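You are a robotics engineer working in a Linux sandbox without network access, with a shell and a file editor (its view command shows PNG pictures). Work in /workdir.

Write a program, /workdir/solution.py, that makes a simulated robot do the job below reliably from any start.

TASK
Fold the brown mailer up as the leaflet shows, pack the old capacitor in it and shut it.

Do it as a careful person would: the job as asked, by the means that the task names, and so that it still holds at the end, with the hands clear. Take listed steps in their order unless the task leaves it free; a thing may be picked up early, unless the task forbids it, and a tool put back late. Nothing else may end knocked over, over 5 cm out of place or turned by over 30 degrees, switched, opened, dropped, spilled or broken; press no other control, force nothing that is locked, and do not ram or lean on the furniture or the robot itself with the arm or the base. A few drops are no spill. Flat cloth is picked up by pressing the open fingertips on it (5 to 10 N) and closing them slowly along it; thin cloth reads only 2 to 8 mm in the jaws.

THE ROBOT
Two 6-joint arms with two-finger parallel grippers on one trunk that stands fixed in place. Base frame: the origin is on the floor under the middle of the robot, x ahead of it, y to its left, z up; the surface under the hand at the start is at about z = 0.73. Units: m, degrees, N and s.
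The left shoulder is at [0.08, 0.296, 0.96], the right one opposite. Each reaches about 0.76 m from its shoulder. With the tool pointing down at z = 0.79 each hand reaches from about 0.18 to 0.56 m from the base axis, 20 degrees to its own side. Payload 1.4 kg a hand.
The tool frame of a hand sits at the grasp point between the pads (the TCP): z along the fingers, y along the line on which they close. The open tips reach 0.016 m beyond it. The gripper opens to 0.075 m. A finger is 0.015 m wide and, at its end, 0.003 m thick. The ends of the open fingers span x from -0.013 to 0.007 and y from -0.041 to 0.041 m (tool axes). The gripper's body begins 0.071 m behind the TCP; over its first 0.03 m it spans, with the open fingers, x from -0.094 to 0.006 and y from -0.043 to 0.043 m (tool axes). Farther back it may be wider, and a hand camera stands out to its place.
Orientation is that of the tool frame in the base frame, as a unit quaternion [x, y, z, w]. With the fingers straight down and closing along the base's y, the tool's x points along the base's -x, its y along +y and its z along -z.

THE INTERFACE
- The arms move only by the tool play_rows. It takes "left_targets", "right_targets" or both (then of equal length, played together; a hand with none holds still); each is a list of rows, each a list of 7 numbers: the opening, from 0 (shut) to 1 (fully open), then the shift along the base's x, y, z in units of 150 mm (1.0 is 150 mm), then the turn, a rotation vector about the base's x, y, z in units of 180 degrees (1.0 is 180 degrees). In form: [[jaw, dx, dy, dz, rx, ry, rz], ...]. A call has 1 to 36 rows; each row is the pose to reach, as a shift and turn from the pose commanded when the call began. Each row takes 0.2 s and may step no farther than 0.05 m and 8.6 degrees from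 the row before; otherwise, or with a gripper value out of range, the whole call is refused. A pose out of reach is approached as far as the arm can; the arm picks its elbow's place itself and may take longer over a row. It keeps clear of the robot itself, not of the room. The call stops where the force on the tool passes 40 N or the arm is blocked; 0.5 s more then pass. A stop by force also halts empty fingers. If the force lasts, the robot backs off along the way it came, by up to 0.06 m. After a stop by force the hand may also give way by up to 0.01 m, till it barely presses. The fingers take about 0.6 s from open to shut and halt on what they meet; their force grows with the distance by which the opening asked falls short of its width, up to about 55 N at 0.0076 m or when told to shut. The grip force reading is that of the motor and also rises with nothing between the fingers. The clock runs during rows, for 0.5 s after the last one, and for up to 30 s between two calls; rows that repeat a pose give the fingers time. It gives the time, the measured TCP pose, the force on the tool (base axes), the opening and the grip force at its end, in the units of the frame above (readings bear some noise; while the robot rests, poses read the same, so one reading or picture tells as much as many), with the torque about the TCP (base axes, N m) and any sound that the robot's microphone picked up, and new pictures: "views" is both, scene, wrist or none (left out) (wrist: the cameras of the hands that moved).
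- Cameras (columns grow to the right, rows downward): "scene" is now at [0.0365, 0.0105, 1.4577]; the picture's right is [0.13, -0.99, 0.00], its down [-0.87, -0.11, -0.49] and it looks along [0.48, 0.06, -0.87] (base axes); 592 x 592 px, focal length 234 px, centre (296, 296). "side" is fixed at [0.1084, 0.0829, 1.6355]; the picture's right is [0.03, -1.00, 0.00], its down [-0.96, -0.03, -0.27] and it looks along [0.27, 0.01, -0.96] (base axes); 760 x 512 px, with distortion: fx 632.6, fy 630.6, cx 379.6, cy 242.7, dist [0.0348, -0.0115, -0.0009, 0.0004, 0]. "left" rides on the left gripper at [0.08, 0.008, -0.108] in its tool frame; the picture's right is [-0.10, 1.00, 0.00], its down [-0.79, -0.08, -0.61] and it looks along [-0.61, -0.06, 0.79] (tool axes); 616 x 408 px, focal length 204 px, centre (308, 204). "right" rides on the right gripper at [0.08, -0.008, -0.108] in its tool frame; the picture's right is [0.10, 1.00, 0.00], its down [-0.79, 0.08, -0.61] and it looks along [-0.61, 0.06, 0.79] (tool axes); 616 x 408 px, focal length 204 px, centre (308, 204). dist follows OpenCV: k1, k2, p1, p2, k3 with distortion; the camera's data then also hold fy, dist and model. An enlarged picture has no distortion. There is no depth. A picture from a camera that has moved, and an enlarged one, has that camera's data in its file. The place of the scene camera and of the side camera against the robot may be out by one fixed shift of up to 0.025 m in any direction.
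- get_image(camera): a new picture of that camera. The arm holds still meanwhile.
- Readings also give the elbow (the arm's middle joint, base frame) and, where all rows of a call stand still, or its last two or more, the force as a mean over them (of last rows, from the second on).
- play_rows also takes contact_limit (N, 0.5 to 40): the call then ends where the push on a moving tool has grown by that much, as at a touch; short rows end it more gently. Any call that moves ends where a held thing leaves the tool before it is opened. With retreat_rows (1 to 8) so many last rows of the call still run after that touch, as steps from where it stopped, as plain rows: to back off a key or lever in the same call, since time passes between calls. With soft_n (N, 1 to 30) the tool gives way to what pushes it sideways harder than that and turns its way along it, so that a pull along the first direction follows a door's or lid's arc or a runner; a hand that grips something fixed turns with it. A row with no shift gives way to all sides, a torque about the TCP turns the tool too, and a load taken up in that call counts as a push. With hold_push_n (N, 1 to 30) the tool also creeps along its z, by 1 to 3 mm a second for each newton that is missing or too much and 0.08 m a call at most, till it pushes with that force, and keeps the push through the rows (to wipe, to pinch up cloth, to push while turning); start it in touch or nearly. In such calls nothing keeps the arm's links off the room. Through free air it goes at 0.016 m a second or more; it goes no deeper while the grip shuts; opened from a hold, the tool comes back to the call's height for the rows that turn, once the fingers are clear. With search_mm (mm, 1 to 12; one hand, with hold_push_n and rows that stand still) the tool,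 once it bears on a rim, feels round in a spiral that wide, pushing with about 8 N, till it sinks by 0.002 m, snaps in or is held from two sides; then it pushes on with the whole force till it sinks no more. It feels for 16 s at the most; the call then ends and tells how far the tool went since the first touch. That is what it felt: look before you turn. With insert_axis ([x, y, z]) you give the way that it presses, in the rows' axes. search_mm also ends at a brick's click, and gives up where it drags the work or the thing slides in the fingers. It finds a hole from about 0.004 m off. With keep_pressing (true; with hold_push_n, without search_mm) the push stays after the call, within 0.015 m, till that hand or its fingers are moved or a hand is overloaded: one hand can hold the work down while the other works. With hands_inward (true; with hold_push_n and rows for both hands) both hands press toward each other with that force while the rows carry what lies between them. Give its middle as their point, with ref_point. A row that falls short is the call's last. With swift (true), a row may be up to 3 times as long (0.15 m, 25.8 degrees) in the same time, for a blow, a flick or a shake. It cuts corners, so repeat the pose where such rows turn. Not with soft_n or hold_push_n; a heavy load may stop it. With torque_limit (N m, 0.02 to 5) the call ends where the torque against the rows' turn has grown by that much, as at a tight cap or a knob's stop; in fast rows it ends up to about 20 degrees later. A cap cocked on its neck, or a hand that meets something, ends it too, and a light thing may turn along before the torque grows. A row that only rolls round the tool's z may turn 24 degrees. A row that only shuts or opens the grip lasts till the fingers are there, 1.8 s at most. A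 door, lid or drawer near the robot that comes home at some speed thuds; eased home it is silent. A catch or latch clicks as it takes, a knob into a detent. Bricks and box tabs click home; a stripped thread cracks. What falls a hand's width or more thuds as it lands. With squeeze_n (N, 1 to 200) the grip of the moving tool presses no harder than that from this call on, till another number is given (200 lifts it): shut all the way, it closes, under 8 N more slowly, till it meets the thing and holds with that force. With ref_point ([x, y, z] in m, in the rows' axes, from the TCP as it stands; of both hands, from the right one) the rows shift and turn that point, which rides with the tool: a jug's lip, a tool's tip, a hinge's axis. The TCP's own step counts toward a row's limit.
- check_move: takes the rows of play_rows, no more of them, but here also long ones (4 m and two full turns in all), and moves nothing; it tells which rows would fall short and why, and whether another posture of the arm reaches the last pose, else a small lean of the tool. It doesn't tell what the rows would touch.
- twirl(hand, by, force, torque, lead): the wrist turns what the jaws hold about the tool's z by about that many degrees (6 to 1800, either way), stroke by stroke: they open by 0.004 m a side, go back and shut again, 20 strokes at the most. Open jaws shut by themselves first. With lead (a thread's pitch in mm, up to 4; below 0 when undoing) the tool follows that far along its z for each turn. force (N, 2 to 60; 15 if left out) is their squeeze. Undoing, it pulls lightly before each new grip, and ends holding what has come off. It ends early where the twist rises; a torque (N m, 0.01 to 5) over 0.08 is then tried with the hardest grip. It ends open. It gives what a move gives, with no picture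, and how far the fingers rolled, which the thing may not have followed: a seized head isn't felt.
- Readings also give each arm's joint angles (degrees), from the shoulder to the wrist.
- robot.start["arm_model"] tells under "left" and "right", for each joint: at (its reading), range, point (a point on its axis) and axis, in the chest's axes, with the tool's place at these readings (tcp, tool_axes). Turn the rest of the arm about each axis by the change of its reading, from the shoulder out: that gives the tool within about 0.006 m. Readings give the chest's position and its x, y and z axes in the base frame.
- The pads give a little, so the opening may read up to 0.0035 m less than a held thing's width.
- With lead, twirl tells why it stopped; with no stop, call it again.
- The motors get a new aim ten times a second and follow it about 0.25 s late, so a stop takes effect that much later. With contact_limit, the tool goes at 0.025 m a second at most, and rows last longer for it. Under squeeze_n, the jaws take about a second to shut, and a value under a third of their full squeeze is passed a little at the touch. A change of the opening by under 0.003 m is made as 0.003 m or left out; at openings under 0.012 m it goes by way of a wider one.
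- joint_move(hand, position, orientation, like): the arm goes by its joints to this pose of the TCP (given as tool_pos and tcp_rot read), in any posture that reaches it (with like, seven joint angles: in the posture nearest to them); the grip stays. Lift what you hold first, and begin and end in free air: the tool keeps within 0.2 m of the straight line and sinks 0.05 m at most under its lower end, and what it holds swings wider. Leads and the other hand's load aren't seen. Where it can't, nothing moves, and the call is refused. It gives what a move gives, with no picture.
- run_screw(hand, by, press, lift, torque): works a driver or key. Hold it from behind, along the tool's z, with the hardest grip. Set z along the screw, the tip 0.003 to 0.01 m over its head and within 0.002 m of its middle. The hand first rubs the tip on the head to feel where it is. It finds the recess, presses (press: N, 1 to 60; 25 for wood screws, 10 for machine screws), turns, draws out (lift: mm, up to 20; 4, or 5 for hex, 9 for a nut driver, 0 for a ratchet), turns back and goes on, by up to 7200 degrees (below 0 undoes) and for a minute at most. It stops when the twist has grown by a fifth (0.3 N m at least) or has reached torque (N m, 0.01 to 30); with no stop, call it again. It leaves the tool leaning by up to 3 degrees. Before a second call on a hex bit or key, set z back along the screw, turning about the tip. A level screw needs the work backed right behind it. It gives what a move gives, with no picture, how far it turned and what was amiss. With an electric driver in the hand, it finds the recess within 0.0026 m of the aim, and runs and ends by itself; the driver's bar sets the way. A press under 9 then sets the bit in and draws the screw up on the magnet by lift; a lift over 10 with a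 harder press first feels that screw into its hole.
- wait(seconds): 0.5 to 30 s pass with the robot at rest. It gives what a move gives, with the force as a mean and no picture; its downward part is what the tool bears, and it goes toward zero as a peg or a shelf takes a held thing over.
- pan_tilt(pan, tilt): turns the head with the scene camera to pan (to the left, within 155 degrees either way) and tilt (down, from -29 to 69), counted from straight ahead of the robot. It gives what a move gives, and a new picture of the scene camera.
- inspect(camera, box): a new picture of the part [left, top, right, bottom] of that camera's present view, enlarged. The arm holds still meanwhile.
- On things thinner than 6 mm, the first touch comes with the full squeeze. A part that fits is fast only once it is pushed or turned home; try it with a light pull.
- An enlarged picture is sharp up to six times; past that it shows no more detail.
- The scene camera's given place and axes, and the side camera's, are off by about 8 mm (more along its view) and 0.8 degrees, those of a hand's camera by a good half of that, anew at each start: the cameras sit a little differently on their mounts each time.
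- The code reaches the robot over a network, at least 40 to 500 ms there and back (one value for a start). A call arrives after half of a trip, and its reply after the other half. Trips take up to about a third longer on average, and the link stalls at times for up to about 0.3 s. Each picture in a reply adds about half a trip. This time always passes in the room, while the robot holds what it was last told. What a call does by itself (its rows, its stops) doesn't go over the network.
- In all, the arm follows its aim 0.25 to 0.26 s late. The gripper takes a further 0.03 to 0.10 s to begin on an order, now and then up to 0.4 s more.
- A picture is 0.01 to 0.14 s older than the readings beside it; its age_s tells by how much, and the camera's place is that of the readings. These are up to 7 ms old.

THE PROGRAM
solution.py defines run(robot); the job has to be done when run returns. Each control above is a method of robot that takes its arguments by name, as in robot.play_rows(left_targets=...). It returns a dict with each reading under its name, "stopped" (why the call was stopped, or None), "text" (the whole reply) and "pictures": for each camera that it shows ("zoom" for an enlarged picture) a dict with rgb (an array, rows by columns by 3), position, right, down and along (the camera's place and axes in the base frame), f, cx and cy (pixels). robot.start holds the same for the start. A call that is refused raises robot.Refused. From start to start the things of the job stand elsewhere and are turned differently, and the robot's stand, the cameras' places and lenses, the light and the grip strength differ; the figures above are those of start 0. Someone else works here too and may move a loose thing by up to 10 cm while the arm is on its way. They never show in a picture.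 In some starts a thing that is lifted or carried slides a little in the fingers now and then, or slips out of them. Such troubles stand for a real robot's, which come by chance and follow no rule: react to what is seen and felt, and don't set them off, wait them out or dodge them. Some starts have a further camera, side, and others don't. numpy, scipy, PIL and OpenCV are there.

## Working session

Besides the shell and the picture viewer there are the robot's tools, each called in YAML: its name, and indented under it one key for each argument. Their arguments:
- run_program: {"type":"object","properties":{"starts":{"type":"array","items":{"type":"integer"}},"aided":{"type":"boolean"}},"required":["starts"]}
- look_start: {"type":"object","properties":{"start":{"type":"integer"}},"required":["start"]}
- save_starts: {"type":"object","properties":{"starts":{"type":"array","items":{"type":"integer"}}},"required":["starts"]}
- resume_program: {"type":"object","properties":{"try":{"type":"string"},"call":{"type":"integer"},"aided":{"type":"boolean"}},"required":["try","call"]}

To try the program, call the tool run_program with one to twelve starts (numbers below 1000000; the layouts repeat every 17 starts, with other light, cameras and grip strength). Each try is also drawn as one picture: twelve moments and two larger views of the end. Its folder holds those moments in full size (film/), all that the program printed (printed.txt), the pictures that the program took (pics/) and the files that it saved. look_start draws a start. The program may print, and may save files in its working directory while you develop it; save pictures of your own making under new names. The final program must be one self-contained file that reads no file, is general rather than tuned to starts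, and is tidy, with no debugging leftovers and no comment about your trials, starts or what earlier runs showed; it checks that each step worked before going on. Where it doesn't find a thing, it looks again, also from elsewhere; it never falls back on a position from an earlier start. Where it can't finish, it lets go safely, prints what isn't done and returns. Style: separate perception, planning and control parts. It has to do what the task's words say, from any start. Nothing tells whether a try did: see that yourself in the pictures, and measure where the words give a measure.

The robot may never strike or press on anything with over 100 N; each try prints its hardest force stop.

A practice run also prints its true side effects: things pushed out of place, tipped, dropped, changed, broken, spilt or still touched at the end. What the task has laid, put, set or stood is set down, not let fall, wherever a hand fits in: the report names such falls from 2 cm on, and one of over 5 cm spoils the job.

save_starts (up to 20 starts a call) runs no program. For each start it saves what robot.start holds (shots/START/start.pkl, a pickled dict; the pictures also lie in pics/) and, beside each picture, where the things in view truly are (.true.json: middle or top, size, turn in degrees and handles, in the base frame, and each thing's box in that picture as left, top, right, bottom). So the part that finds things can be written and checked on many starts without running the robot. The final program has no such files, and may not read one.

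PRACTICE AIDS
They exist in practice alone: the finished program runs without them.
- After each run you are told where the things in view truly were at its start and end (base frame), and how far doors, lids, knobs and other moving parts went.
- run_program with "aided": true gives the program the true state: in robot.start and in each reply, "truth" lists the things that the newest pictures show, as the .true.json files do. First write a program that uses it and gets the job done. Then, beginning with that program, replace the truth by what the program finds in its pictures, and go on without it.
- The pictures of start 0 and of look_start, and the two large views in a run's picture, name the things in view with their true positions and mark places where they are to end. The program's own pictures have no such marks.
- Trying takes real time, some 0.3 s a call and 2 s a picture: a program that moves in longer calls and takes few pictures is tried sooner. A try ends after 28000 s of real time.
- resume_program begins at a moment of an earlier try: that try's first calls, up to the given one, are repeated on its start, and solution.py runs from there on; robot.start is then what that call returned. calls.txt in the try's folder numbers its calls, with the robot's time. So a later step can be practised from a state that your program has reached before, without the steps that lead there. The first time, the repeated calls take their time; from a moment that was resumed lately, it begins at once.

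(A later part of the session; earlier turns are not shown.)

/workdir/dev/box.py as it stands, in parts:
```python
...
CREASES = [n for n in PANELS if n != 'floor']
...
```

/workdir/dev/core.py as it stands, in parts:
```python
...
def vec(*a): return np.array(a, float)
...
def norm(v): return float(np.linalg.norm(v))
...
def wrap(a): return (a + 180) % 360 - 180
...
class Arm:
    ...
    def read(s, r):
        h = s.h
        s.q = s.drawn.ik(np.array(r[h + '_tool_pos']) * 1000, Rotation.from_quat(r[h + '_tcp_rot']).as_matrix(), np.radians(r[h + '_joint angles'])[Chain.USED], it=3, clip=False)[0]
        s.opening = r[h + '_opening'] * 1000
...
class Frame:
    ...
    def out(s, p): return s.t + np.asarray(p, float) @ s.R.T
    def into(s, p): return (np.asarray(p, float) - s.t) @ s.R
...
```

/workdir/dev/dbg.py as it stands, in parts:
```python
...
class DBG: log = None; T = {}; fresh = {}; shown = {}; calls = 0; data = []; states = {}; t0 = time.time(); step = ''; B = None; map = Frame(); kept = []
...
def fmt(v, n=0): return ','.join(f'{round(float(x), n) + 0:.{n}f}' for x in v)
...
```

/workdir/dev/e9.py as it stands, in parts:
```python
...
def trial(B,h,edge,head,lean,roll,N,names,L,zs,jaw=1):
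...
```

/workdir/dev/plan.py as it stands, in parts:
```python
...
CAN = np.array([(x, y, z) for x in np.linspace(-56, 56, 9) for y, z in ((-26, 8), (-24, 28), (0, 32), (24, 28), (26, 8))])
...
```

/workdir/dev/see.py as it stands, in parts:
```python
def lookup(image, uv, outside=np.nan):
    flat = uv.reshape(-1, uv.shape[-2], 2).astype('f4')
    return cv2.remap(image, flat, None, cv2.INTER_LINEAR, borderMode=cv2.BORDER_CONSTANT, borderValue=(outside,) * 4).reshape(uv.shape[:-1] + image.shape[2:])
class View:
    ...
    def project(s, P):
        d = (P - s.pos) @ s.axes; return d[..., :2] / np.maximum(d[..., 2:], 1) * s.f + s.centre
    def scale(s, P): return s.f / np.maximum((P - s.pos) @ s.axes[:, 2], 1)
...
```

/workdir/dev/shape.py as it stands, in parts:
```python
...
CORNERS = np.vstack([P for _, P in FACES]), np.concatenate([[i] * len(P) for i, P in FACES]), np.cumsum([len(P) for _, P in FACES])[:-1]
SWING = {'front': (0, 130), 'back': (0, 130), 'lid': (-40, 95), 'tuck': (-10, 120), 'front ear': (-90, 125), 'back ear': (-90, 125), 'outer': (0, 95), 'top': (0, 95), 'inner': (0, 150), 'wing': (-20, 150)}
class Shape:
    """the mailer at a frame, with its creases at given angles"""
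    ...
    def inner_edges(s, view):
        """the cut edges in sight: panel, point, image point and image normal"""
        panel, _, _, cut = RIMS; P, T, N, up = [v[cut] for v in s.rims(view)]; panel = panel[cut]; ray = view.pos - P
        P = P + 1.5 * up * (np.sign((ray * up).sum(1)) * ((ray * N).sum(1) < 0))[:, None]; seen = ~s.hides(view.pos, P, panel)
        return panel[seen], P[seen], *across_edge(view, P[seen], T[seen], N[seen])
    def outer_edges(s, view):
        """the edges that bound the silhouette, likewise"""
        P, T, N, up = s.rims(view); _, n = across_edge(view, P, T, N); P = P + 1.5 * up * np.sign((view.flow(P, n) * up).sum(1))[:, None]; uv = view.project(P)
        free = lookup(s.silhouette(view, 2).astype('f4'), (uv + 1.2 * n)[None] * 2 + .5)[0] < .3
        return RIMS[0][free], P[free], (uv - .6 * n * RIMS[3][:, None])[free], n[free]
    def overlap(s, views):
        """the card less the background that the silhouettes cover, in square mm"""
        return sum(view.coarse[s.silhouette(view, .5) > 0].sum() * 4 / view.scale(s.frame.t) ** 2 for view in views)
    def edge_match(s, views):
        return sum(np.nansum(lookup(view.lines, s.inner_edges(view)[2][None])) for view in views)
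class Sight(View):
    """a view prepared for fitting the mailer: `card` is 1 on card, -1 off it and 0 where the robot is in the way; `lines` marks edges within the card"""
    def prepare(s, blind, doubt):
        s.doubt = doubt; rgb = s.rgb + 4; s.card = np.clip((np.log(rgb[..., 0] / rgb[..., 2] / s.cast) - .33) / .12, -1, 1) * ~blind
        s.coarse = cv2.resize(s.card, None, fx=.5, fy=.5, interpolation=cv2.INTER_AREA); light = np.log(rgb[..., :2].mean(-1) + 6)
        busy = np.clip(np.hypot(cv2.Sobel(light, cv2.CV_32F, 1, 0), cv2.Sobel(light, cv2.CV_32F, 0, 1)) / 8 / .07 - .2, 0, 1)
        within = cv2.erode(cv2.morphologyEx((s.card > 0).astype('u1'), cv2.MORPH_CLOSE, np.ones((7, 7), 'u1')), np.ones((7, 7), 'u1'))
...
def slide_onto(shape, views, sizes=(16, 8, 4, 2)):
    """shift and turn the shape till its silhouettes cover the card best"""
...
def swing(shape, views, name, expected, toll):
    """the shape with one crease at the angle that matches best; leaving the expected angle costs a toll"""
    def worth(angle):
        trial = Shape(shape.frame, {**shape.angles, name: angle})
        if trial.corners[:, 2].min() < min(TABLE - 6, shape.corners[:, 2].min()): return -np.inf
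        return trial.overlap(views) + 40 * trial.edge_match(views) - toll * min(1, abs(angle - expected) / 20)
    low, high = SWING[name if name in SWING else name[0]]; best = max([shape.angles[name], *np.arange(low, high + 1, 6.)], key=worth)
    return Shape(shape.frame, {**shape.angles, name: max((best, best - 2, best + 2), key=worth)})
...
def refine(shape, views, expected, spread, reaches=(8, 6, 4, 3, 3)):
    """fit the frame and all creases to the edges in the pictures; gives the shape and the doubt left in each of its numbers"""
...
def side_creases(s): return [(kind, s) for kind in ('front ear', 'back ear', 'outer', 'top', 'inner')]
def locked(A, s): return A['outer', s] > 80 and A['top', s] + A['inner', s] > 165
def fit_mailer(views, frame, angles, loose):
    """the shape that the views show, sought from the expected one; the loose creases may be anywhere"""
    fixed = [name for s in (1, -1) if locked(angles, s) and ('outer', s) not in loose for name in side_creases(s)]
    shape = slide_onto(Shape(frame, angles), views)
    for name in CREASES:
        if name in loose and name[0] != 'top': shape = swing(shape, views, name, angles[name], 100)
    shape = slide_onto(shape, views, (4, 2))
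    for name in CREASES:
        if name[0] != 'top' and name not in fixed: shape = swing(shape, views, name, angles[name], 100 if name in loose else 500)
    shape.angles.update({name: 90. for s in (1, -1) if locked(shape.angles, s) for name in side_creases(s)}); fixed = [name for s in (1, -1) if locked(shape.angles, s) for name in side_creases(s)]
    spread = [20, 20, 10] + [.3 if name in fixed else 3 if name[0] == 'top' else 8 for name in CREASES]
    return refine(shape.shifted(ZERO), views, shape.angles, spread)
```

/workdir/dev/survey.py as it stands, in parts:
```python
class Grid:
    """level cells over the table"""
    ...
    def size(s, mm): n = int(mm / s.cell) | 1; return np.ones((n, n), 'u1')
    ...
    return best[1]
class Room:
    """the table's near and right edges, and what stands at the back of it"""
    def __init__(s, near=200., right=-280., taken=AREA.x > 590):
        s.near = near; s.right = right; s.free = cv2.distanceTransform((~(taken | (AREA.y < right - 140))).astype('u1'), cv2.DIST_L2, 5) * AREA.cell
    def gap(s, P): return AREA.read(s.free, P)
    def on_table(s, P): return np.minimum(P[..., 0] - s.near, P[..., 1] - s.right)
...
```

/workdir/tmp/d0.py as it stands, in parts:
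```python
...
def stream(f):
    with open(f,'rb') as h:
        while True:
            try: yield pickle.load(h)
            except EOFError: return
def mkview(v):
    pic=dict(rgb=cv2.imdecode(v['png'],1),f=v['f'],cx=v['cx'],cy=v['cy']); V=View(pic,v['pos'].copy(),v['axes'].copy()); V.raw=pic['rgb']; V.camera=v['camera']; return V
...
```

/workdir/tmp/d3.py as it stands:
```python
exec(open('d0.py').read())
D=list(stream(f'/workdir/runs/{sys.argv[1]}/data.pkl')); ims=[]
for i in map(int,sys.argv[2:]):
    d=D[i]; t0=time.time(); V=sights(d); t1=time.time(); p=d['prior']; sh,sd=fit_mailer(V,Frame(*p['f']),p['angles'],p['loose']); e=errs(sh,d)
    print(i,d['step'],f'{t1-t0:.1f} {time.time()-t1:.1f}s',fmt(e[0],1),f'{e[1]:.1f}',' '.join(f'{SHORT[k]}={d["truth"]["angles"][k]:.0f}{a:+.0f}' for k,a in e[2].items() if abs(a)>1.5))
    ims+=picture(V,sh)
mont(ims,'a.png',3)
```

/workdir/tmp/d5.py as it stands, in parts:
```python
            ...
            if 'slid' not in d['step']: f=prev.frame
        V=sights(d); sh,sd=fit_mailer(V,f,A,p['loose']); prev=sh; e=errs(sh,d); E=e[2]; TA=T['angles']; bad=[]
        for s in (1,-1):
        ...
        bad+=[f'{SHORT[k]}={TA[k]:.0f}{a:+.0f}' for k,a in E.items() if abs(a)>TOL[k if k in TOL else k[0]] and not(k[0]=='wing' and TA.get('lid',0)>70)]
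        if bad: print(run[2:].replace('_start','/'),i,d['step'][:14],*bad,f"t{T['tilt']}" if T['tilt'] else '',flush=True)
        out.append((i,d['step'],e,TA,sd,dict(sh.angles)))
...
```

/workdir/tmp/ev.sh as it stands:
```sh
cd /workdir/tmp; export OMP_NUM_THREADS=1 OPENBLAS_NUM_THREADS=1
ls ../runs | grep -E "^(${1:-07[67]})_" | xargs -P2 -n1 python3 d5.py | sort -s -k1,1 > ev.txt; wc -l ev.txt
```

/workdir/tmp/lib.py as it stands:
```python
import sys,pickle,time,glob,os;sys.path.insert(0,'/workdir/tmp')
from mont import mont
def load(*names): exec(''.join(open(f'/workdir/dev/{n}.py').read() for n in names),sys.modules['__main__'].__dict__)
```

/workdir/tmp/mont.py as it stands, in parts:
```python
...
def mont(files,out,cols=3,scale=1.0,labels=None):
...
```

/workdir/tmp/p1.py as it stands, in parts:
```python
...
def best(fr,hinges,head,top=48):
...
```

```bash
cd /workdir/tmp && python3 -c "
import pickle
for i,step,e,TA,sd,A in pickle.load(open('ev_077_start32.pkl','rb')):
    k=('back ear',-1); print(i,step,round(A[k]),TA.get(k), round(A['outer',-1]), round(A['back']))
" | sed -n 8,28p; OMP_NUM_THREADS=1 python3 d3.py 077_start32 20 21
```

```text
7 raising the front wall 0 0.1 0 0
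8 raising the front wall 0 0.1 0 0
9 raising the front wall 0 0.1 0 0
10 raising the front wall -1 0.1 0 0
11 curling a flap 0 None 0 0
12 raising the back wall -28 None 0 90
13 sliding the mailer -27 None 0 83
14 folding the ears -27 None 0 83
15 folding the ears -28 None 0 82
16 folding the ears -28 None 1 78
17 folding the ears -28 None 1 78
18 setting the walls upright -28 None 1 91
19 raising the sides -28 None 1 88
20 rolling the sides -27 None 0 88
21 raising the sides -31 None 44 88
22 rolling the sides -43 -43.6 44 88
23 rolling the sides 90 None 90 87
24 packing the capacitor 90 None 90 87
25 folding the wings 90 None 90 91
26 folding the wings 90 -70.4 90 91
27 folding the wings 90 -69.8 90 91
20 rolling the sides 0.2 1.3s 0.4,0.9 0.2 rwt=88+2 liw=26+2
21 raising the sides 0.1 1.0s 0.3,0.5 0.1 rwt=88+2 low=46-2 liw=24+2
```

```bash
cd /workdir && sed -n '88,120p' runs/077_start32/log.txt | cut -c1-230
```

```text
   crease p 3,17,28 e 11,3,9 F -5,-11,-22 | bw=149 rbe=-28 lbe=-28 box 2,-4,1 y-2 t0 @490
   crease p 5,16,25 e 13,3,9 F -5,-11,-27 | bw=152 rbe=-37 lbe=-37 box 2,-4,1 y-2 t0 @491
   crease p 6,15,21 e 14,2,5 F -4,-11,-28 | bw=155 l=-2 rbe=-49 lbe=-49 box 2,-4,1 y-2 t0 @492
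   out p 21,124,94 e 1,0,-2 F 1,1,2 | bw=90 l=-0 rbe=-28 lbe=-28 box 2,-4,2 y-2 t0 @497
   = 395,33 yaw -152.6 can 387,-343,730 180 fw=90 bw=90 tf=33 rfe=-38 rbe=-28 rwt=3 riw=58 lfe=-38 liw=26 call 234
bring [420.   0.] -90 3
## sliding the mailer call 234 @508
slide front right [ 45. -54.] 0 -1 score 4 to [420.   0.] -90
    grab: w 2.2 gf 28.8 lean -0.3 d 1.7/37 z 3.8 bw=88
   = 418,-1 yaw -89.7 can 387,-343,730 180 fw=90 bw=83 tf=33 rfe=-38 rbe=-28 rwt=3 riw=58 lfe=-38 liw=26 call 246
## folding the ears call 246 @569
  fitted 7->7 
   hold p 35,-6,8 e 1,1,2 F 1,-1,-12 | bw=83 @576
   in p -132,72,13 e -3,-3,-4 F 2,1,-2 |  @583
   push p -56,45,33 e 2,11,11 F 4,5,-5 |  @590
   out p -139,-23,64 e -1,0,-1 F -2,-3,3 |  @596
   = 418,-1 yaw -89.7 can 387,-343,730 180 fw=90 bw=83 tf=33 rfe=-38 rbe=-28 rwt=3 riw=58 lfe=-38 lbe=88 liw=26 call 263
## folding the ears call 263 @606
  fitted 9->9 
   hold p 46,19,11 e -2,2,4 F 1,-1,-12 |  @614
   in p -116,-83,21 e 0,2,2 F 1,1,-4 |  @619
   push p -59,-38,19 e 0,-9,0 F 2,-1,-2 | fw=81 lfe=159 @631
   out p -139,-47,69 e 0,0,0 F -2,-1,2 | lfe=87 @638
   = 418,-1 yaw -89.7 can 387,-343,730 180 fw=90 bw=83 tf=33 rfe=-38 rbe=-28 rwt=3 riw=58 lfe=87 lbe=88 liw=26 call 281
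## folding the ears call 281 @650
  fitted 7->7 
   hold p -35,-3,9 e -1,4,2 F 0,0,-13 |  @657
   in p 108,104,12 e -1,0,-2 F 1,-1,2 | rbe=-25 @664
   push p 56,41,29 e -2,7,7 F -4,5,-4 | bw=78 rbe=154 riw=54 @672
   out p 138,-23,65 e 0,0,1 F 3,-4,4 | rbe=84 @677
   = 417,-1 yaw -89.7 can 387,-343,730 180 fw=90 bw=78 tf=33 rfe=-38 rbe=84 riw=54 lfe=87 lbe=88 liw=26 call 298
## folding the ears call 298 @687
  fitted 7->7 
```

```bash
cd /workdir && python3 - <<'E'
import re
p='dev/shape.py'; s=open(p).read()
s=s.replace('''        return sum(np.nansum(lookup(view.lines, s.inner_edges(view)[2][None])) for view in views)
''','''        return sum(np.nansum(lookup(view.lines, s.inner_edges(view)[2][None])) for view in views)
    def worth(s, views): return s.overlap(views) + 40 * s.edge_match(views)
    def agreement(s, views):
        """the share of the silhouettes' edges in sight that have card within and none without"""
        sides = np.hstack([lookup(view.card, uv + vec(-2, 2.5)[:, None, None] * n, 0) for view in views for _, _, uv, n in [s.outer_edges(view)]])
        return ((sides[0] > 0) & (sides[1] < 0)).sum() / max(50, sides.all(0).sum())
''')
s=s.replace("return trial.overlap(views) + 40 * trial.edge_match(views) - toll","return trial.worth(views) - toll")
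i=s.index('def fit_mailer')
s=s[:i]+'''def fit_side(shape, views, s):
    """the shape with a side either locked or standing open, whichever matches better"""
    outer, top, inner = side_creases(s)[2:]; was = locked(shape.angles, s); shut = Shape(shape.frame, {**shape.angles, **dict.fromkeys(side_creases(s), 90.)})
    if was: shape = Shape(shape.frame, {**shape.angles, outer: 50., top: 25., inner: 75.})
    for name in (outer, inner) * 2: shape = swing(shape, views, name, shape.angles[name], 100)
    return shut if shut.worth(views) + (400 if was else -400) > shape.worth(views) else shape
def fit_mailer(views, frame, angles, loose):
    """the shape that the views show, sought from the expected one; the loose creases may be anywhere"""
    shape = slide_onto(Shape(frame, angles), views)
    for name in CREASES:
        if name in loose and name[0] != 'top' and not (name[0] in ('outer', 'inner') and ('outer', name[1]) in loose): shape = swing(shape, views, name, angles[name], 100)
    for s in (1, -1):
        if ('outer', s) in loose: shape = fit_side(shape, views, s)
    shape = slide_onto(shape, views, (4, 2)); fixed = [name for s in (1, -1) if locked(shape.angles, s) for name in side_creases(s)]
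    if shape.angles['lid'] > 75: fixed += ['tuck', ('wing', 1), ('wing', -1)]
    for name in CREASES:
        if name[0] != 'top' and name not in fixed: shape = swing(shape, views, name, angles[name], 100 if name in loose else 500)
    spread = [20, 20, 10] + [.3 if name in fixed else 3 if name[0] == 'top' else 8 for name in CREASES]
    return refine(shape, views, shape.angles, spread)[0]
'''
open(p,'w').write(s)
p='tmp/d5.py'; s=open(p).read()
s=s.replace("sh,sd=fit_mailer(V,f,A,p['loose']); prev=sh;","sh=fit_mailer(V,f,A,p['loose']); sd=sh.agreement(V); prev=sh;")
s=s.replace("        if bad: print(","        if sd<.8: bad.append(f'AGREE {sd:.2f}')\n        if bad: print(")
open(p,'w').write(s)
p='tmp/d3.py'; s=open(p).read()
s=s.replace("sh,sd=fit_mailer","sh=fit_mailer").replace("print(i,d['step'],","print(i,d['step'],round(sh.agreement(V),2),")
open(p,'w').write(s)
E
cd tmp; (timeout 570 bash ev.sh; cut -c1-200 ev.txt)
```

```text
128 ev.txt
6/0 4 sliding the ma AGREE 0.76 
6/0 5 curling a flap AGREE 0.73 
6/0 6 curling a flap AGREE 0.72 
6/0 7 curling a flap AGREE 0.70 
6/0 8 curling a flap AGREE 0.70 
6/0 9 curling a flap AGREE 0.69 
6/0 10 curling a flap AGREE 0.77 
6/0 11 curling a flap AGREE 0.74 
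6/0 12 curling a flap AGREE 0.74 
6/0 13 curling a flap AGREE 0.74 
6/0 14 curling a flap AGREE 0.77 
6/0 16 curling a flap AGREE 0.76 
6/0 17 curling a flap AGREE 0.73 
6/1 5 sliding the ma AGREE 0.65 
6/1 6 curling a flap AGREE 0.68 
6/1 7 sliding the ma row=-0-4 AGREE 0.71 
6/1 8 raising the fr AGREE 0.66 
6/1 9 raising the fr AGREE 0.66 
6/1 10 raising the fr AGREE 0.66 
6/1 11 raising the fr AGREE 0.61 
6/1 12 sliding the ma AGREE 0.71 
6/1 13 raising the fr AGREE 0.66 
6/1 14 curling a flap AGREE 0.62 
6/1 15 curling a flap AGREE 0.61 
6/1 20 folding the ea AGREE 0.79 
6/1 27 rolling the si pos 27.7,92.1 99.5 bw=89-13 rlw=-22+7 low=51+24 liw=73-71 AGREE 0.11 t89
6/12 6 raising the fr AGREE 0.76 
6/12 22 packing the ca AGREE 0.79 
6/2 5 curling a flap fw=54+3 
6/2 23 rolling the si rfe=87+8 
6/2 29 rolling the si pos 4.6,-47.9 70.9 bw=88-4 l=-8+9 tf=26+9 rlw=0-26 low=52+26 liw=78-19 AGREE 0.11 t129
6/4 7 sliding the ma AGREE 0.73 
6/4 8 raising the fr AGREE 0.77 
6/4 10 sliding the ma AGREE 0.76 
6/4 11 raising the fr AGREE 0.75 
6/4 14 raising the fr AGREE 0.80 
6/4 15 sliding the ma AGREE 0.73 
6/4 17 sliding the ma AGREE 0.78 
6/4 18 raising the fr AGREE 0.77 
6/4 19 curling a flap AGREE 0.76 
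6/4 21 sliding the ma AGREE 0.80 
6/4 29 rolling the si riw=75+82 
6/5 3 curling a flap AGREE 0.78 
6/5 14 sliding the ma pos -57.4,-33.2 -34.0 bw=97+22 l=2-7 rfe=-10-24 rbe=-35+8 row=0-13 riw=48+49 lbe=-35+72 low=1+96 liw=25+64 llw=-0+125 AGREE 0.07 t130
6/5 15 sliding the ma pos -43.4,-43.9 -50.8 fw=96-39 bw=79+43 l=-2-9 tf=-52+163 rbe=-26+8 riw=47+14 lfe=-13+56 lbe=-35+72 low=1+92 liw=25+57 llw=-0+125 AGREE 0.06 t143
6/5 16 sliding the ma pos -15.5,21.5 5.7 bw=-5+131 l=-1-14 row=-2-13 riw=37-8 rlw=-0+13 lfe=-17+65 lbe=-35-34 low=-1+57 liw=20-39 llw=-0-25 AGREE 0.15 t166
6/5 17 sliding the ma pos -10.4,19.9 5.7 bw=-8+137 rfe=-17+55 rbe=-27-8 riw=34-16 rlw=-0+8 lfe=-17+67 lbe=-35-45 low=-1+56 liw=20-52 llw=-1-14 AGREE 0.17 t165
6/5 18 sliding the ma pos -9.7,-6.0 5.6 l=-1-26 rfe=-17+55 rbe=-27-15 riw=34-23 rlw=-0+6 lfe=-17+69 lbe=-35-46 low=-1+55 liw=20-57 llw=-1-11 AGREE 0.17 t165
6/5 19 sliding the ma pos -9.5,-8.0 4.0 l=-0+46 tf=-51+67 rbe=-27-22 row=-3+10 riw=34-31 rlw=-0+144 lfe=-17+117 lbe=-35-46 low=-1+54 liw=20-60 llw=-1-23 AGREE 0.14 t165
6/5 20 sliding the ma pos -9.8,-7.4 5.3 l=-1+45 tf=-51+68 rbe=-27-17 row=-3+13 riw=33-26 rlw=-0+144 lfe=-17+113 lbe=-35-48 low=-1+53 liw=20-56 llw=-1-17 AGREE 0.14 t165
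7/20 0  AGREE 0.75 
7/20 1 moving the cap AGREE 0.76 
7/20 2 curling a flap AGREE 0.78 
7/20 3 curling a flap AGREE 0.77 
7/20 4 curling a flap AGREE 0.74 
7/21 11 sliding the ma AGREE 0.77 
7/21 12 raising the fr AGREE 0.78 
7/21 14 raising the fr AGREE 0.80 
7/21 15 sliding the ma AGREE 0.78 
7/22 22 raising the si AGREE 0.79 
7/22 25 folding the wi AGREE 0.79 
7/22 26 folding the wi AGREE 0.78 
7/22 28 folding the wi AGREE 0.78 
7/23 28 folding the wi AGREE 0.80 
7/24 5 sliding the ma AGREE 0.78 
7/24 14 folding the ea AGREE 0.78 
7/24 15 folding the ea AGREE 0.74 
7/24 17 folding the ea AGREE 0.76 
7/24 18 raising the si AGREE 0.71 
7/24 19 rolling the si AGREE 0.80 
7/24 20 raising the si AGREE 0.79 
7/24 21 rolling the si AGREE 0.78 
7/24 22 packing the ca AGREE 0.72 
7/24 23 folding the wi AGREE 0.79 
7/24 24 folding the wi AGREE 0.78 
7/24 25 folding the wi AGREE 0.74 
7/24 26 folding the wi AGREE 0.77 
7/24 27 folding the wi AGREE 0.79 
7/25 19 raising the si AGREE 0.75 
7/25 23 packing the ca AGREE 0.76 
7/25 25 folding the wi AGREE 0.78 
7/25 26 folding the tu AGREE 0.78 
7/25 27 shutting the l AGREE 0.76 
7/26 0  AGREE 0.74 
7/26 1 moving the cap AGREE 0.74 
7/26 2 curling a flap AGREE 0.77 
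7/26 3 curling a flap AGREE 0.75 
7/26 4 curling a flap AGREE 0.77 
7/26 5 curling a flap AGREE 0.76 
7/26 6 curling a flap AGREE 0.75 
7/26 7 curling a flap AGREE 0.75 
7/26 8 curling a flap AGREE 0.74 
7/26 9 curling a flap AGREE 0.74 
7/26 10 curling a flap AGREE 0.72 
7/26 25 raising the si AGREE 0.77 
7/26 27 raising the si AGREE 0.76 
7/26 28 rolling the si AGREE 0.76 
7/26 29 packing the ca AGREE 0.78 
7/26 30 folding the wi AGREE 0.75 
7/26 31 folding the wi AGREE 0.76 
7/26 32 folding the tu AGREE 0.73 
7/26 33 shutting the l AGREE 0.74 
7/27 25 folding the tu AGREE 0.73 
7/27 26 folding the tu AGREE 0.70 
7/27 27 folding the tu AGREE 0.72 
7/27 28 folding the tu AGREE 0.76 
7/28 31 shutting the l tf=88+24 AGREE 0.78 
7/30 12 sliding the ma AGREE 0.76 
7/30 19 raising the si AGREE 0.80 
7/32 24 packing the ca AGREE 0.80 
7/32 25 folding the wi tf=25+5 AGREE 0.79 
7/32 26 folding the wi lbe=-70+27 AGREE 0.71 
7/32 27 folding the wi lbe=-70+26 AGREE 0.71 
7/32 28 folding the tu AGREE 0.61 
7/32 29 shutting the l AGREE 0.65 
7/32 30 shutting the l AGREE 0.58 
7/32 31 shutting the l lbe=-71+28 
7/32 32 shutting the l lbe=-71+28 AGREE 0.68 
7/34 16 folding the ea AGREE 0.71 
7/34 17 folding the ea AGREE 0.79 
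7/34 18 folding the ea AGREE 0.78 
7/34 23 raising the si AGREE 0.73 
7/34 24 rolling the si AGREE 0.75 
7/34 25 packing the ca AGREE 0.80 
7/34 27 folding the wi AGREE 0.74 
7/34 28 folding the wi AGREE 0.75 
7/34 29 folding the tu AGREE 0.69 
7/34 30 shutting the l AGREE 0.71 
```

```bash
cd /workdir/tmp; OMP_NUM_THREADS=1 python3 d3.py 076_start4 29 30; python3 - <<'E'
import pickle
D=[]
with open('/workdir/runs/076_start4/data.pkl','rb') as h:
    while True:
        try: D.append(pickle.load(h))
        except EOFError: break
for i in (29,30): print({k:round(a) for k,a in D[i]['truth']['angles'].items() if k[1]==1},{k:round(a) for k,a in D[i]['prior']['angles'].items() if k[1]==1})
E
```

```text
29 rolling the sides 0.86 0.2 1.5s 0.9,0.1 0.7 fw=87-2 rfe=88+9 riw=75+83 rlw=1+2
30 setting the walls upright 0.87 0.1 1.3s 1.0,0.1 0.6 rfe=88+4 liw=24+2
{('front ear', 1): 88, ('back ear', 1): 87, ('outer', 1): 52, ('top', 1): 26, ('inner', 1): 75, ('wing', 1): 1} {('front ear', 1): 88, ('back ear', 1): 87, ('outer', 1): 90, ('top', 1): 90, ('inner', 1): 90, ('wing', 1): 1}
{('front ear', 1): 88, ('back ear', 1): 87, ('outer', 1): 52, ('top', 1): 26, ('inner', 1): 75, ('wing', 1): 1} {('front ear', 1): 88, ('back ear', 1): 87, ('outer', 1): 52, ('top', 1): 26, ('inner', 1): 75, ('wing', 1): 1}
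```

View /workdir/tmp/a.png

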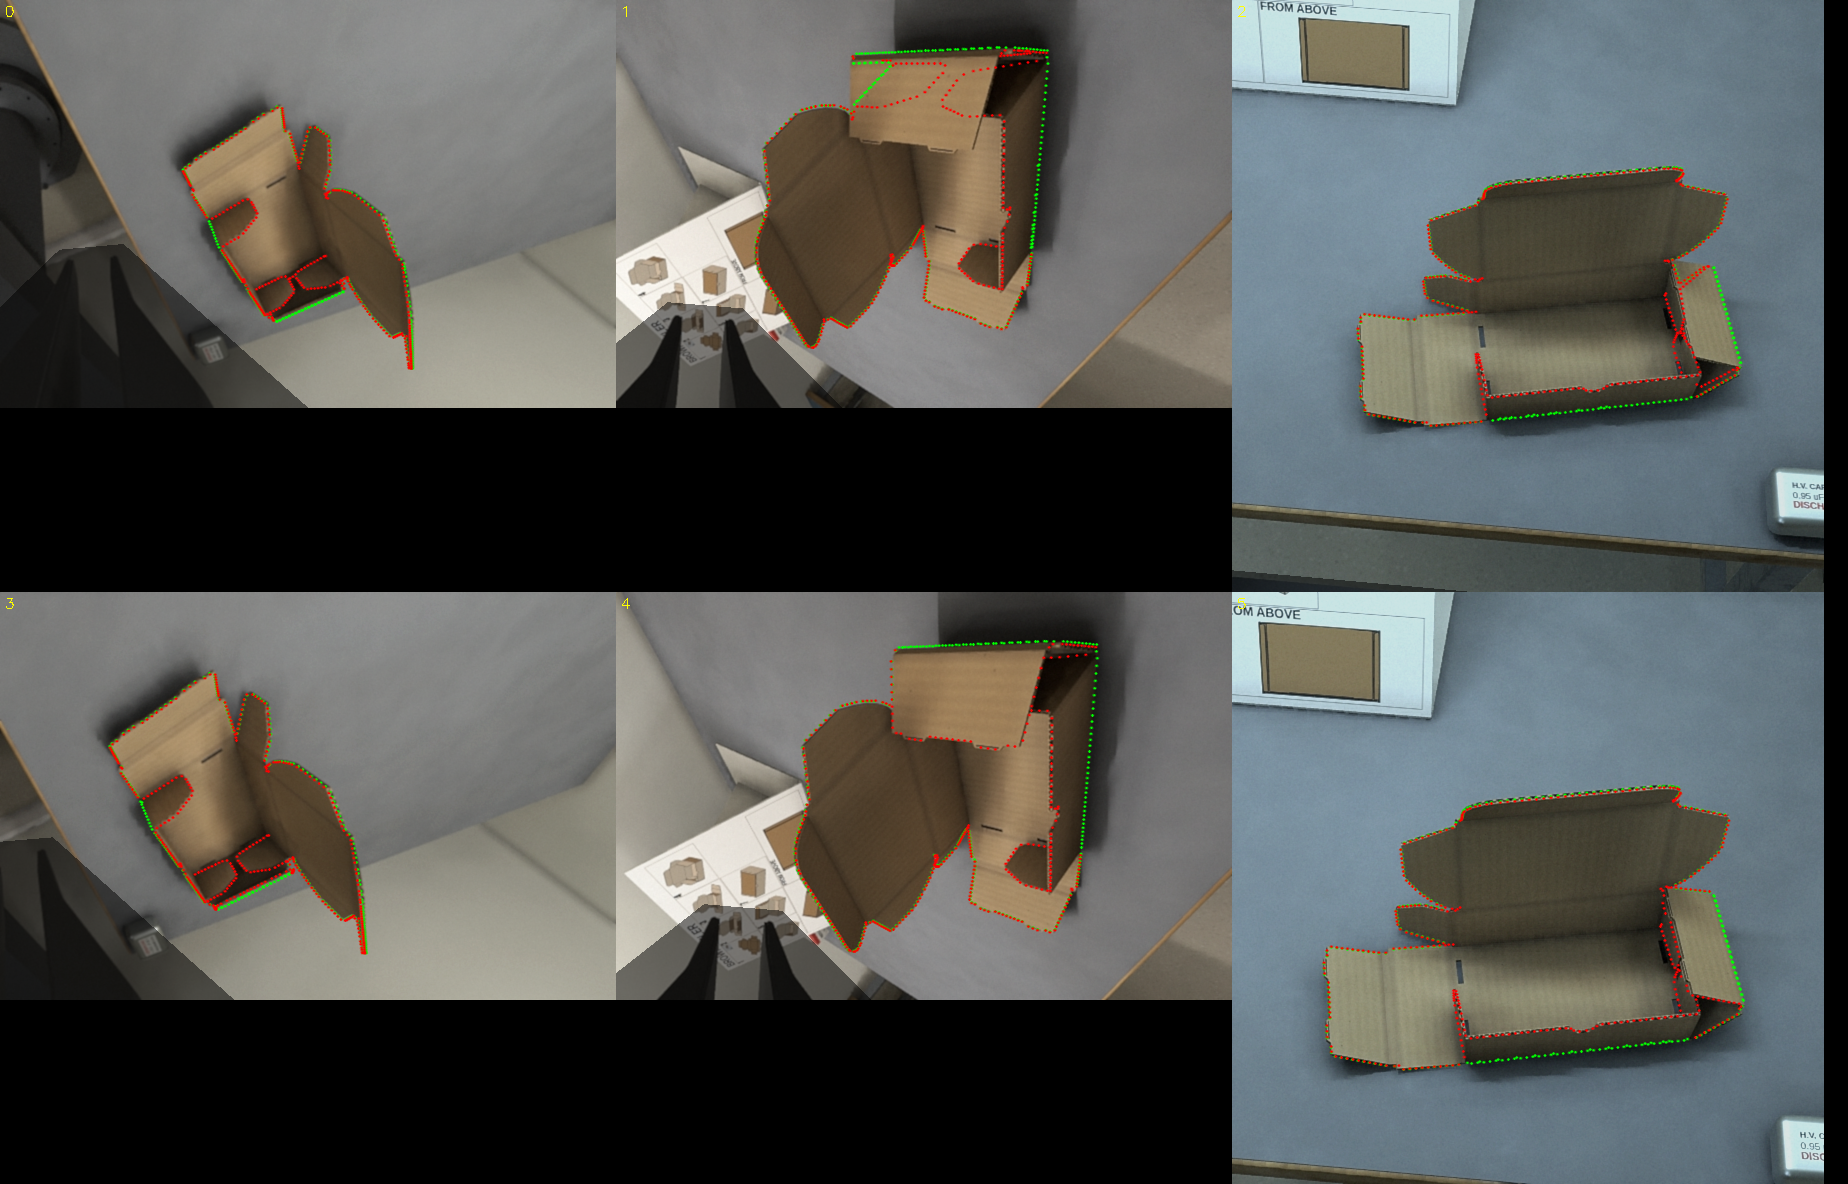

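```bash
cd /workdir && sed -i "s/'inner': (0, 150)/'inner': (0, 105)/" dev/shape.py && python3 - <<'E'
p='dev/survey.py'; s=open(p).read()
s=s.replace("class Room:",'''def print_lines():
    """the three lines of print on the capacitor's label"""
    label = Grid((-35, -20), (36, 21), 1); lines = (abs(label.x) < 27) & (abs(abs(abs(label.y) - 4.5) - 4.5) < 2.6)
    return cv2.GaussianBlur(lines.astype('f4'), (0, 0), 1.2)
LABEL = print_lines()
def find_label(view, near, reach, turns):
    """the capacitor by the print on its top, at most `reach` from a frame and turned from it by one of the turns; None if it is not there"""
    grid = Grid((-35 - reach, -20 - reach), (36 + reach, 21 + reach), 1); top = np.stack([grid.x, grid.y, 31 + 0 * grid.x], -1); best = (0,)
    for turn in turns:
        frame = Frame(near.t, near.yaw + turn); light = np.log(lookup(view.rgb[..., 1], view.project(frame.out(top)), 0) + 10)
        ink = np.minimum(cv2.morphologyEx(light, cv2.MORPH_BLACKHAT, grid.size(7)), .5); score = cv2.matchTemplate(cv2.GaussianBlur(ink, (0, 0), 1.5), LABEL, cv2.TM_CCOEFF_NORMED)
        i = np.unravel_index(score.argmax(), score.shape); best = max(best, (float(score[i]), *frame.out((i[0] - reach, i[1] - reach, 0)), frame.yaw))
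    DBG.score = best[0]
    return Frame(best[1:4], best[4]) if best[0] > .55 else None
class Room:''')
open(p,'w').write(s)
E
cd tmp; cat > e2.py <<'E'
exec(open('d0.py').read())
rng=np.random.default_rng(0)
for f in sorted(glob.glob('/workdir/runs/07[67]_*/cans.pkl')):
    for d in stream(f):
        V=mkview(d['view']); T=Frame(*d['truth']); p=Frame(T.t+np.r_[rng.normal(0,5,2),0],T.yaw+rng.normal(0,5)); t0=time.time()
        g=find_label(V,p,25,range(-16,17,2)); a=DBG.score; t=time.time()-t0
        find_label(V,Frame(T.out((0,75,0)),T.yaw),25,range(-16,17,2)); b=DBG.score;find_label(V,Frame(T.out((75,0,0)),T.yaw),25,range(-16,17,2)); c=DBG.score
        print(f[14:25],f'{a:.2f} {b:.2f} {c:.2f} {t:.2f}',g and (fmt(T.into(g.t),1),round(wrap(g.yaw-T.yaw),1)))
E
OMP_NUM_THREADS=1 python3 e2.py
```

```text
077_start20 0.77 0.26 0.35 0.02 ('-3.9,0.0,0.0', 1.2)
077_start20 0.58 0.40 0.31 0.02 ('7.4,17.4,0.0', -0.2)
077_start21 0.82 0.26 0.32 0.02 ('-1.9,-0.2,0.0', 0.5)
077_start22 0.66 0.38 0.33 0.02 ('-12.7,-0.3,0.0', 0.2)
077_start22 0.80 0.25 0.40 0.02 ('-2.6,-2.1,0.0', -0.2)
077_start23 0.83 0.26 0.35 0.02 ('-7.5,0.8,0.0', 0.4)
077_start23 0.81 0.29 0.25 0.02 ('-6.1,1.7,0.0', 1.4)
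077_start24 0.73 0.33 0.26 0.02 ('-4.9,0.8,0.0', -0.2)
077_start24 0.64 0.40 0.26 0.02 ('-2.7,0.7,0.0', 0.3)
077_start25 0.78 0.27 0.28 0.02 ('-2.7,-1.3,0.0', -0.9)
077_start25 0.78 0.35 0.40 0.02 ('-3.1,-2.1,0.0', -0.8)
077_start26 0.84 0.27 0.31 0.02 ('-4.7,0.1,0.0', -0.2)
077_start26 0.70 0.26 0.28 0.02 ('-5.5,2.2,0.0', -0.1)
077_start27 0.80 0.30 0.38 0.02 ('-1.7,0.1,0.0', -0.4)
077_start27 0.79 0.44 0.34 0.02 ('-2.3,-2.0,0.0', -0.7)
077_start28 0.84 0.29 0.31 0.02 ('-3.7,1.0,0.0', -0.2)
077_start28 0.83 0.31 0.31 0.02 ('-2.5,0.8,0.0', -0.2)
077_start30 0.81 0.34 0.37 0.02 ('-8.3,-1.3,0.0', 1.3)
077_start30 0.81 0.33 0.29 0.02 ('-5.5,3.1,0.0', 0.1)
077_start32 0.79 0.27 0.26 0.02 ('-4.4,-0.2,0.0', -1.3)
077_start32 0.83 0.38 0.27 0.02 ('-4.7,-0.2,0.0', 0.7)
077_start34 0.80 0.29 0.23 0.02 ('-2.8,1.0,0.0', 0.7)
077_start34 0.72 0.29 0.25 0.02 ('-3.1,0.1,0.0', 1.2)
077_start34 0.67 0.33 0.24 0.02 ('-1.5,-2.0,0.0', 1.4)
```

```bash
cd /workdir/tmp; cat > e3.py <<'E'
exec(open('d0.py').read())
ims=[];acc=[]
for f in sorted(glob.glob('/workdir/runs/07[67]_*/cans.pkl')):
    for d in stream(f):
        V=mkview(d['view']); T=Frame(*d['truth']); grid=Grid((-60,-40),(61,41),1); top=np.stack([grid.x,grid.y,31+0*grid.x],-1)
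        light=np.log(lookup(V.rgb[...,1],V.project(T.out(top)),0)+10); ink=np.minimum(cv2.morphologyEx(light,cv2.MORPH_BLACKHAT,grid.size(5)),.5)
        ims.append(cv2.cvtColor(np.ascontiguousarray((ink*510).astype('u1').T[::-1]),cv2.COLOR_GRAY2BGR))
mont(ims,'a.png',6,2.0)
E
OMP_NUM_THREADS=1 python3 e3.py
```

```text
(no output)
```

View /workdir/tmp/a.png

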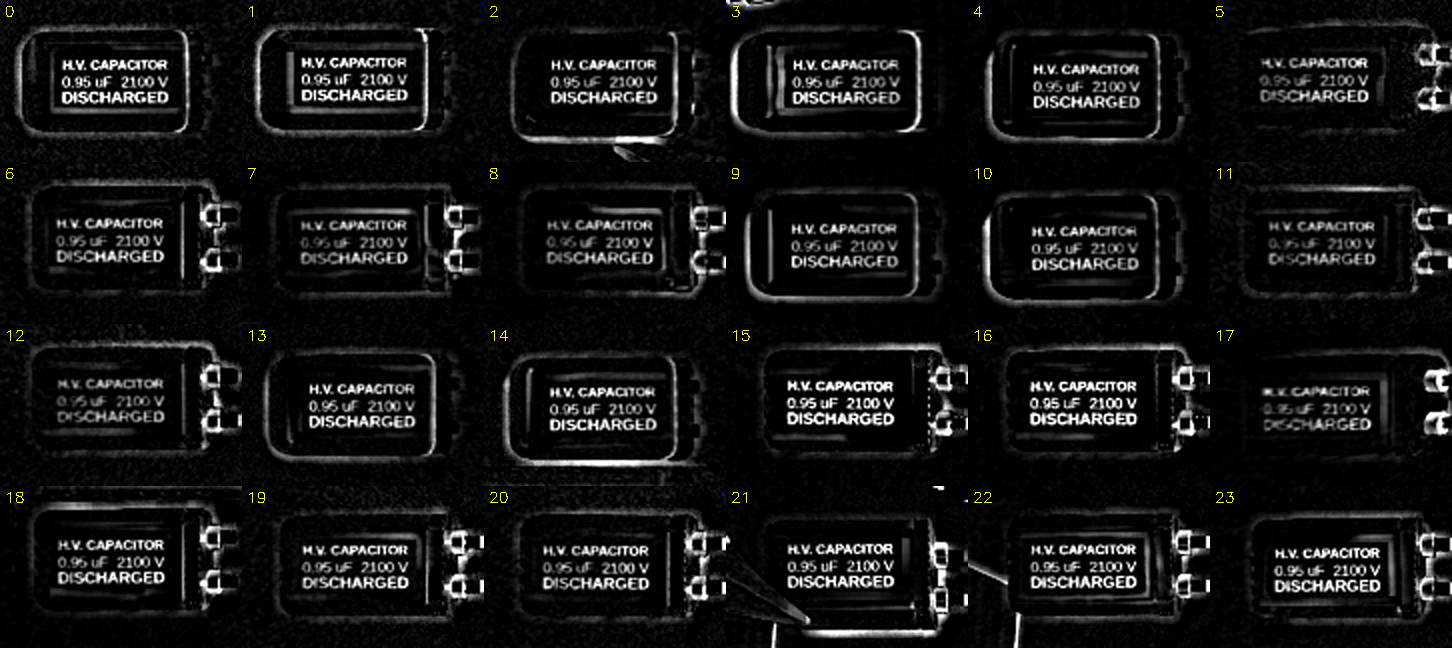

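```bash
cd /workdir && python3 - <<'E'
p='dev/survey.py'; s=open(p).read()
s=s.replace("(abs(abs(abs(label.y) - 4.5) - 4.5) < 2.6)","(abs(abs(abs(label.y) - 4.25) - 4.25) < 2.6)")
s=s.replace("""        ink = np.minimum(cv2.morphologyEx(light, cv2.MORPH_BLACKHAT, grid.size(7)), .5); score =""","""        ink = np.minimum(cv2.morphologyEx(light, cv2.MORPH_BLACKHAT, grid.size(5)), .3)
        ink -= np.maximum(*[cv2.morphologyEx(ink, cv2.MORPH_OPEN, np.ones(size, 'u1')) for size in ((11, 1), (1, 9))]); score =""")
open(p,'w').write(s)
E
cd tmp; OMP_NUM_THREADS=1 python3 e2.py | awk '{printf "%s | ", $0; if (NR%2==0) print ""}'
cat > e4.py <<'E'
exec(open('d0.py').read())
res=[]
for f in sorted(glob.glob('/workdir/runs/07[67]_*/data.pkl')):
    for i,d in enumerate(stream(f)):
        if i%3 and 'pack' not in d['step']: continue
        if d['truth']['angles'].get('lid',0)>25: continue
        V=mkview(d['views'][2]); T=Frame(*d['truth']['can']); uv=V.project(T.out(CAN)); h,w=V.brown.shape
        if uv.min()<0 or uv[:,0].max()>w or uv[:,1].max()>h: continue
        g=find_label(V,Frame(T.t+(20,-30,0),0),70,range(0,180,5)); a=DBG.score
        res.append((a,V.scale(T.t)))
        if not g or norm(T.into(g.t)-(-3,0,0))>3: print(f[14:25],i,d['step'],f'{a:.2f} px/mm {V.scale(T.t):.2f}',g and (fmt(T.into(g.t),1),round(wrap(2*(g.yaw-T.yaw))/2,1)))
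print(len(res),np.percentile(res,[0,10,50,90],axis=0).round(2).tolist())
E
OMP_NUM_THREADS=1 python3 e4.py
```

```text
077_start20 0.91 0.27 0.32 0.02 ('-2.9,0.0,0.0', 1.2) | 077_start20 0.91 0.37 0.27 0.02 ('-4.7,1.5,0.0', -0.2) | 
077_start21 0.91 0.30 0.31 0.02 ('-0.9,-0.2,0.0', 0.5) | 077_start22 0.91 0.37 0.29 0.02 ('-0.7,-0.2,0.0', 0.2) | 
077_start22 0.91 0.27 0.31 0.02 ('-1.6,-2.1,0.0', -0.2) | 077_start23 0.88 0.29 0.35 0.02 ('-7.5,0.8,0.0', 0.4) | 
077_start23 0.90 0.29 0.28 0.02 ('-5.9,1.8,0.0', -0.6) | 077_start24 0.88 0.25 0.30 0.02 ('-3.9,0.8,0.0', -0.2) | 
077_start24 0.88 0.34 0.30 0.02 ('-2.7,0.7,0.0', 0.3) | 077_start25 0.91 0.26 0.28 0.02 ('-1.8,-1.3,0.0', 1.1) | 
077_start25 0.89 0.28 0.34 0.02 ('-2.0,-3.0,0.0', 1.2) | 077_start26 0.88 0.27 0.31 0.02 ('-4.7,0.1,0.0', -0.2) | 
077_start26 0.88 0.27 0.29 0.02 ('-4.5,2.2,0.0', -0.1) | 077_start27 0.91 0.32 0.34 0.02 ('-0.7,0.1,0.0', -0.4) | 
077_start27 0.90 0.30 0.27 0.02 ('-1.3,-2.0,0.0', -0.7) | 077_start28 0.90 0.32 0.33 0.02 ('-3.7,1.0,0.0', -0.2) | 
077_start28 0.92 0.30 0.34 0.03 ('-2.5,0.8,0.0', -0.2) | 077_start30 0.85 0.31 0.35 0.02 ('-6.5,-1.9,0.0', -0.7) | 
077_start30 0.90 0.29 0.28 0.03 ('-4.5,3.1,0.0', 0.1) | 077_start32 0.90 0.24 0.27 0.02 ('-4.2,-0.3,0.0', 0.7) | 
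077_start32 0.91 0.34 0.28 0.02 ('-4.7,-0.2,0.0', 0.7) | 077_start34 0.91 0.33 0.28 0.03 ('-3.8,1.0,0.0', 0.7) | 
077_start34 0.91 0.31 0.28 0.03 ('-3.1,0.1,0.0', 1.2) | 077_start34 0.90 0.29 0.36 0.03 ('-1.5,-1.0,0.0', 1.4) | 
076_start0/ 0  1.00 px/mm 1.11 ('31.4,127.7,0.0', -60.0)
076_start12 22 packing the capacitor 0.61 px/mm 1.39 ('-17.0,-11.5,0.0', -36.0)
076_start12 23 packing the capacitor 1.00 px/mm 1.37 ('-112.8,-71.3,0.0', 79.0)
076_start12 24 packing the capacitor 1.00 px/mm 1.37 ('-115.5,-44.7,0.0', 69.0)
076_start12 25 packing the capacitor 1.00 px/mm 1.37 ('-113.0,-72.3,0.0', 79.0)
077_start22 6 sliding the mailer 1.00 px/mm 1.07 ('67.0,-72.0,0.0', 0.0)
077_start22 9 sliding the mailer 1.00 px/mm 1.07 ('79.3,-88.1,0.0', -85.0)
077_start22 12 raising the front wall 1.00 px/mm 1.07 ('77.9,-81.8,0.0', -10.0)
077_start22 15 sliding the mailer 1.00 px/mm 1.04 ('74.0,-75.1,0.0', -25.0)
077_start34 0  1.00 px/mm 1.14 ('40.6,118.3,0.0', -65.0)
34 [[0.61, 1.04], [0.89, 1.08], [0.9, 1.39], [1.0, 1.49]]
```

```bash
cd /workdir && python3 - <<'E'
p='dev/survey.py'; s=open(p).read()
s=s.replace("cv2.matchTemplate(cv2.GaussianBlur(ink, (0, 0), 1.5), LABEL","cv2.matchTemplate(cv2.GaussianBlur(ink, (0, 0), 1.5) + grain, LABEL")
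s=s.replace("-1); best = (0,)\n","-1); best = (0,); grain = .004 * (grid.x % 2).astype('f4')\n").replace("best[0] > .55","best[0] > .62")
open(p,'w').write(s)
E
cd tmp; OMP_NUM_THREADS=1 python3 e2.py | awk '{printf "%s ", $2}'; OMP_NUM_THREADS=1 python3 e4.py; cat dry.py
```

```text
0.91 0.91 0.91 0.91 0.91 0.88 0.90 0.88 0.88 0.91 0.89 0.88 0.88 0.91 0.90 0.90 0.92 0.85 0.90 0.90 0.91 0.91 0.91 0.90 076_start12 22 packing the capacitor 0.61 px/mm 1.39 None
076_start12 23 packing the capacitor 0.61 px/mm 1.37 None
076_start12 24 packing the capacitor 0.61 px/mm 1.37 None
076_start12 25 packing the capacitor 0.61 px/mm 1.37 None
34 [[0.61, 1.04], [0.69, 1.08], [0.89, 1.39], [0.91, 1.49]]
# dry run of the job against a perfect fake robot: tmp/dry.py start...
from lib import *
import json, io
load(*'core box see survey plan crease slide push can ops calib job dbg'.split())
LAY={0:(.35,.159,-133,.317,-.072),1:(.527,.273,144,.43,-.101),2:(.372,.198,178,.529,-.173)}
class Fake:
    class Refused(Exception): pass
    def __init__(s,st):
        s.start=st; s.K={h:Chain(st,h) for h in HANDS}; s.q={h:np.radians(st[h+'_joint angles'])[Chain.USED] for h in HANDS}; s.t=0; s.w=dict(left=.075,right=.075); s.thing=0
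    def rep(s):
        r=dict(text='click',stopped=None,time_s=s.t); s.t+=.7
        for h in HANDS:
            p,R=s.K[h].fk(s.q[h]); r[h+'_tool_pos']=p/1000; r[h+'_tcp_rot']=Rotation.from_matrix(R).as_quat(); r[h+'_joint angles']=np.insert(np.degrees(s.q[h]),2,0); r[h+'_opening']=max(s.w[h],.0518 if h=='right' and ('capac' in DBG.step) else .003); r[h+'_grasp_force']=0
        return r
    def joint_move(s,hand,position,orientation,like):
        s.q[hand]=s.K[hand].ik(np.array(position)*1000,Rotation.from_quat(orientation).as_matrix(),np.radians(like)[Chain.USED])[0]; s.t+=2; return s.rep()
    def play_rows(s,**k):
        for h in HANDS:
            p0,R0=s.K[h].fk(s.q[h])
            for row in k.get(h+'_targets',[]):
                row=np.array(row); s.t+=.2; s.w[h]=row[0]*.075; s.q[h],e=s.K[h].ik(p0+row[1:4]*150,expm(row[4:]*np.pi)@R0,s.q[h])
                if e>1: debug('LIMIT',h,np.degrees(s.q[h]).round())
        return s.rep()
    def __getattr__(s,n): return lambda **k:s.rep()
def show(*a): pass
def say(*a): pass
RollSide.check=lambda s,B:None
def can_from_hand(B): return B.can
def sense(B):
    home(B,B.busy); home(B)
    if 'sliding' in DBG.step: B.f=Frame(B.f.t+np.r_[rng.normal(0,6,2),0],B.f.yaw+rng.normal(0,2))
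    elif B.phase==1: B.f=Frame(B.f.t+np.r_[rng.normal(0,1.5,2),0],B.f.yaw+rng.normal(-.7,1))
    A=B.angles
    if 'curling' in DBG.step or 'front wall' in DBG.step:
        for flap in list(INNER.values())+[FRONT,TUCK]:
            if flap.creases[-1] in B.loose: A[flap.creases[-1]]-=4*(flap.angle(A)<40)
    if 'the lid' in DBG.step: A['lid']=91
    B.loose=set(); debug(f'   = {fmt(B.f.t[:2])} yaw {B.f.yaw:.1f} can {fmt(B.can.t)}', ' '.join(f'{SHORT[k]}={a:.0f}' for k, a in B.angles.items() if abs(a) > 2))
def calibrate(B):
    for h in HANDS:
        e=rng.normal(0,1,17)*vec(.2,.2,.2,2,1.5,2,0,3,3,.3,.3,3,3,3,.3,.3,.3); e[6]=3.9*e[3]; a=B.A[h]; a.correct(e); a.reach=Reach(a); a.resync(); B.jm(h,ASIDE[h].p,ASIDE[h].R)
    T={t['name'].replace('brown mailer','').strip():t for f in glob.glob(f'/workdir/shots/{sid}/pics/*.true.json') for t in json.load(open(f))['things']}
    DBG.T.update(T); B.f=true_frame(T); B.can=true_can(); DBG.T.clear()
    pic=B.r.start['pictures']['scene']; V=View(pic,*camera_of(pic)); near,right,leaf=ROOMS[sid]
    B.room=Room(near,right,(AREA.x>leaf)&(AREA.y>-100)); B.stations=stations(B); debug('room',near,right,[(f.t[:2].round().tolist(), f.yaw) for f in B.stations])
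    for h in HANDS:
        for key in calibration_poses(B,h,7): move(B,h,key)
        move(B,h,ASIDE[h])
ROOMS=pickle.load(open('/workdir/tmp/rooms.pkl','rb'))
os.chdir('/workdir/tmp')
for sid in map(int,sys.argv[1:]):
    rng=np.random.default_rng(sid); DBG.log=open(f'/workdir/tmp/dry{sid}.txt','w'); DBG.t0=time.time(); DBG.step=''; print(sid,end=' ',flush=True)
    try: run(Fake(pickle.load(open(f'/workdir/shots/{sid}/start.pkl','rb'))))
    except Exception: print(traceback.format_exc()[-900:])
```

```bash
cd /workdir/tmp; cat > e5.py <<'E'
exec(open('d0.py').read())
D=list(stream('/workdir/runs/076_start12/data.pkl')); ims=[]
for i in (21,22):
    d=D[i]; V=mkview(d['views'][2]); T=Frame(*d['truth']['can']); print(T.t,T.yaw); ims.append(V.raw[...,::-1].copy())
mont(ims,'a.png',2)
E
OMP_NUM_THREADS=1 python3 e5.py
```

```text
[ 476.  -359.8  730. ] -60.0
[440.6 -18.  730. ] 96.0
```

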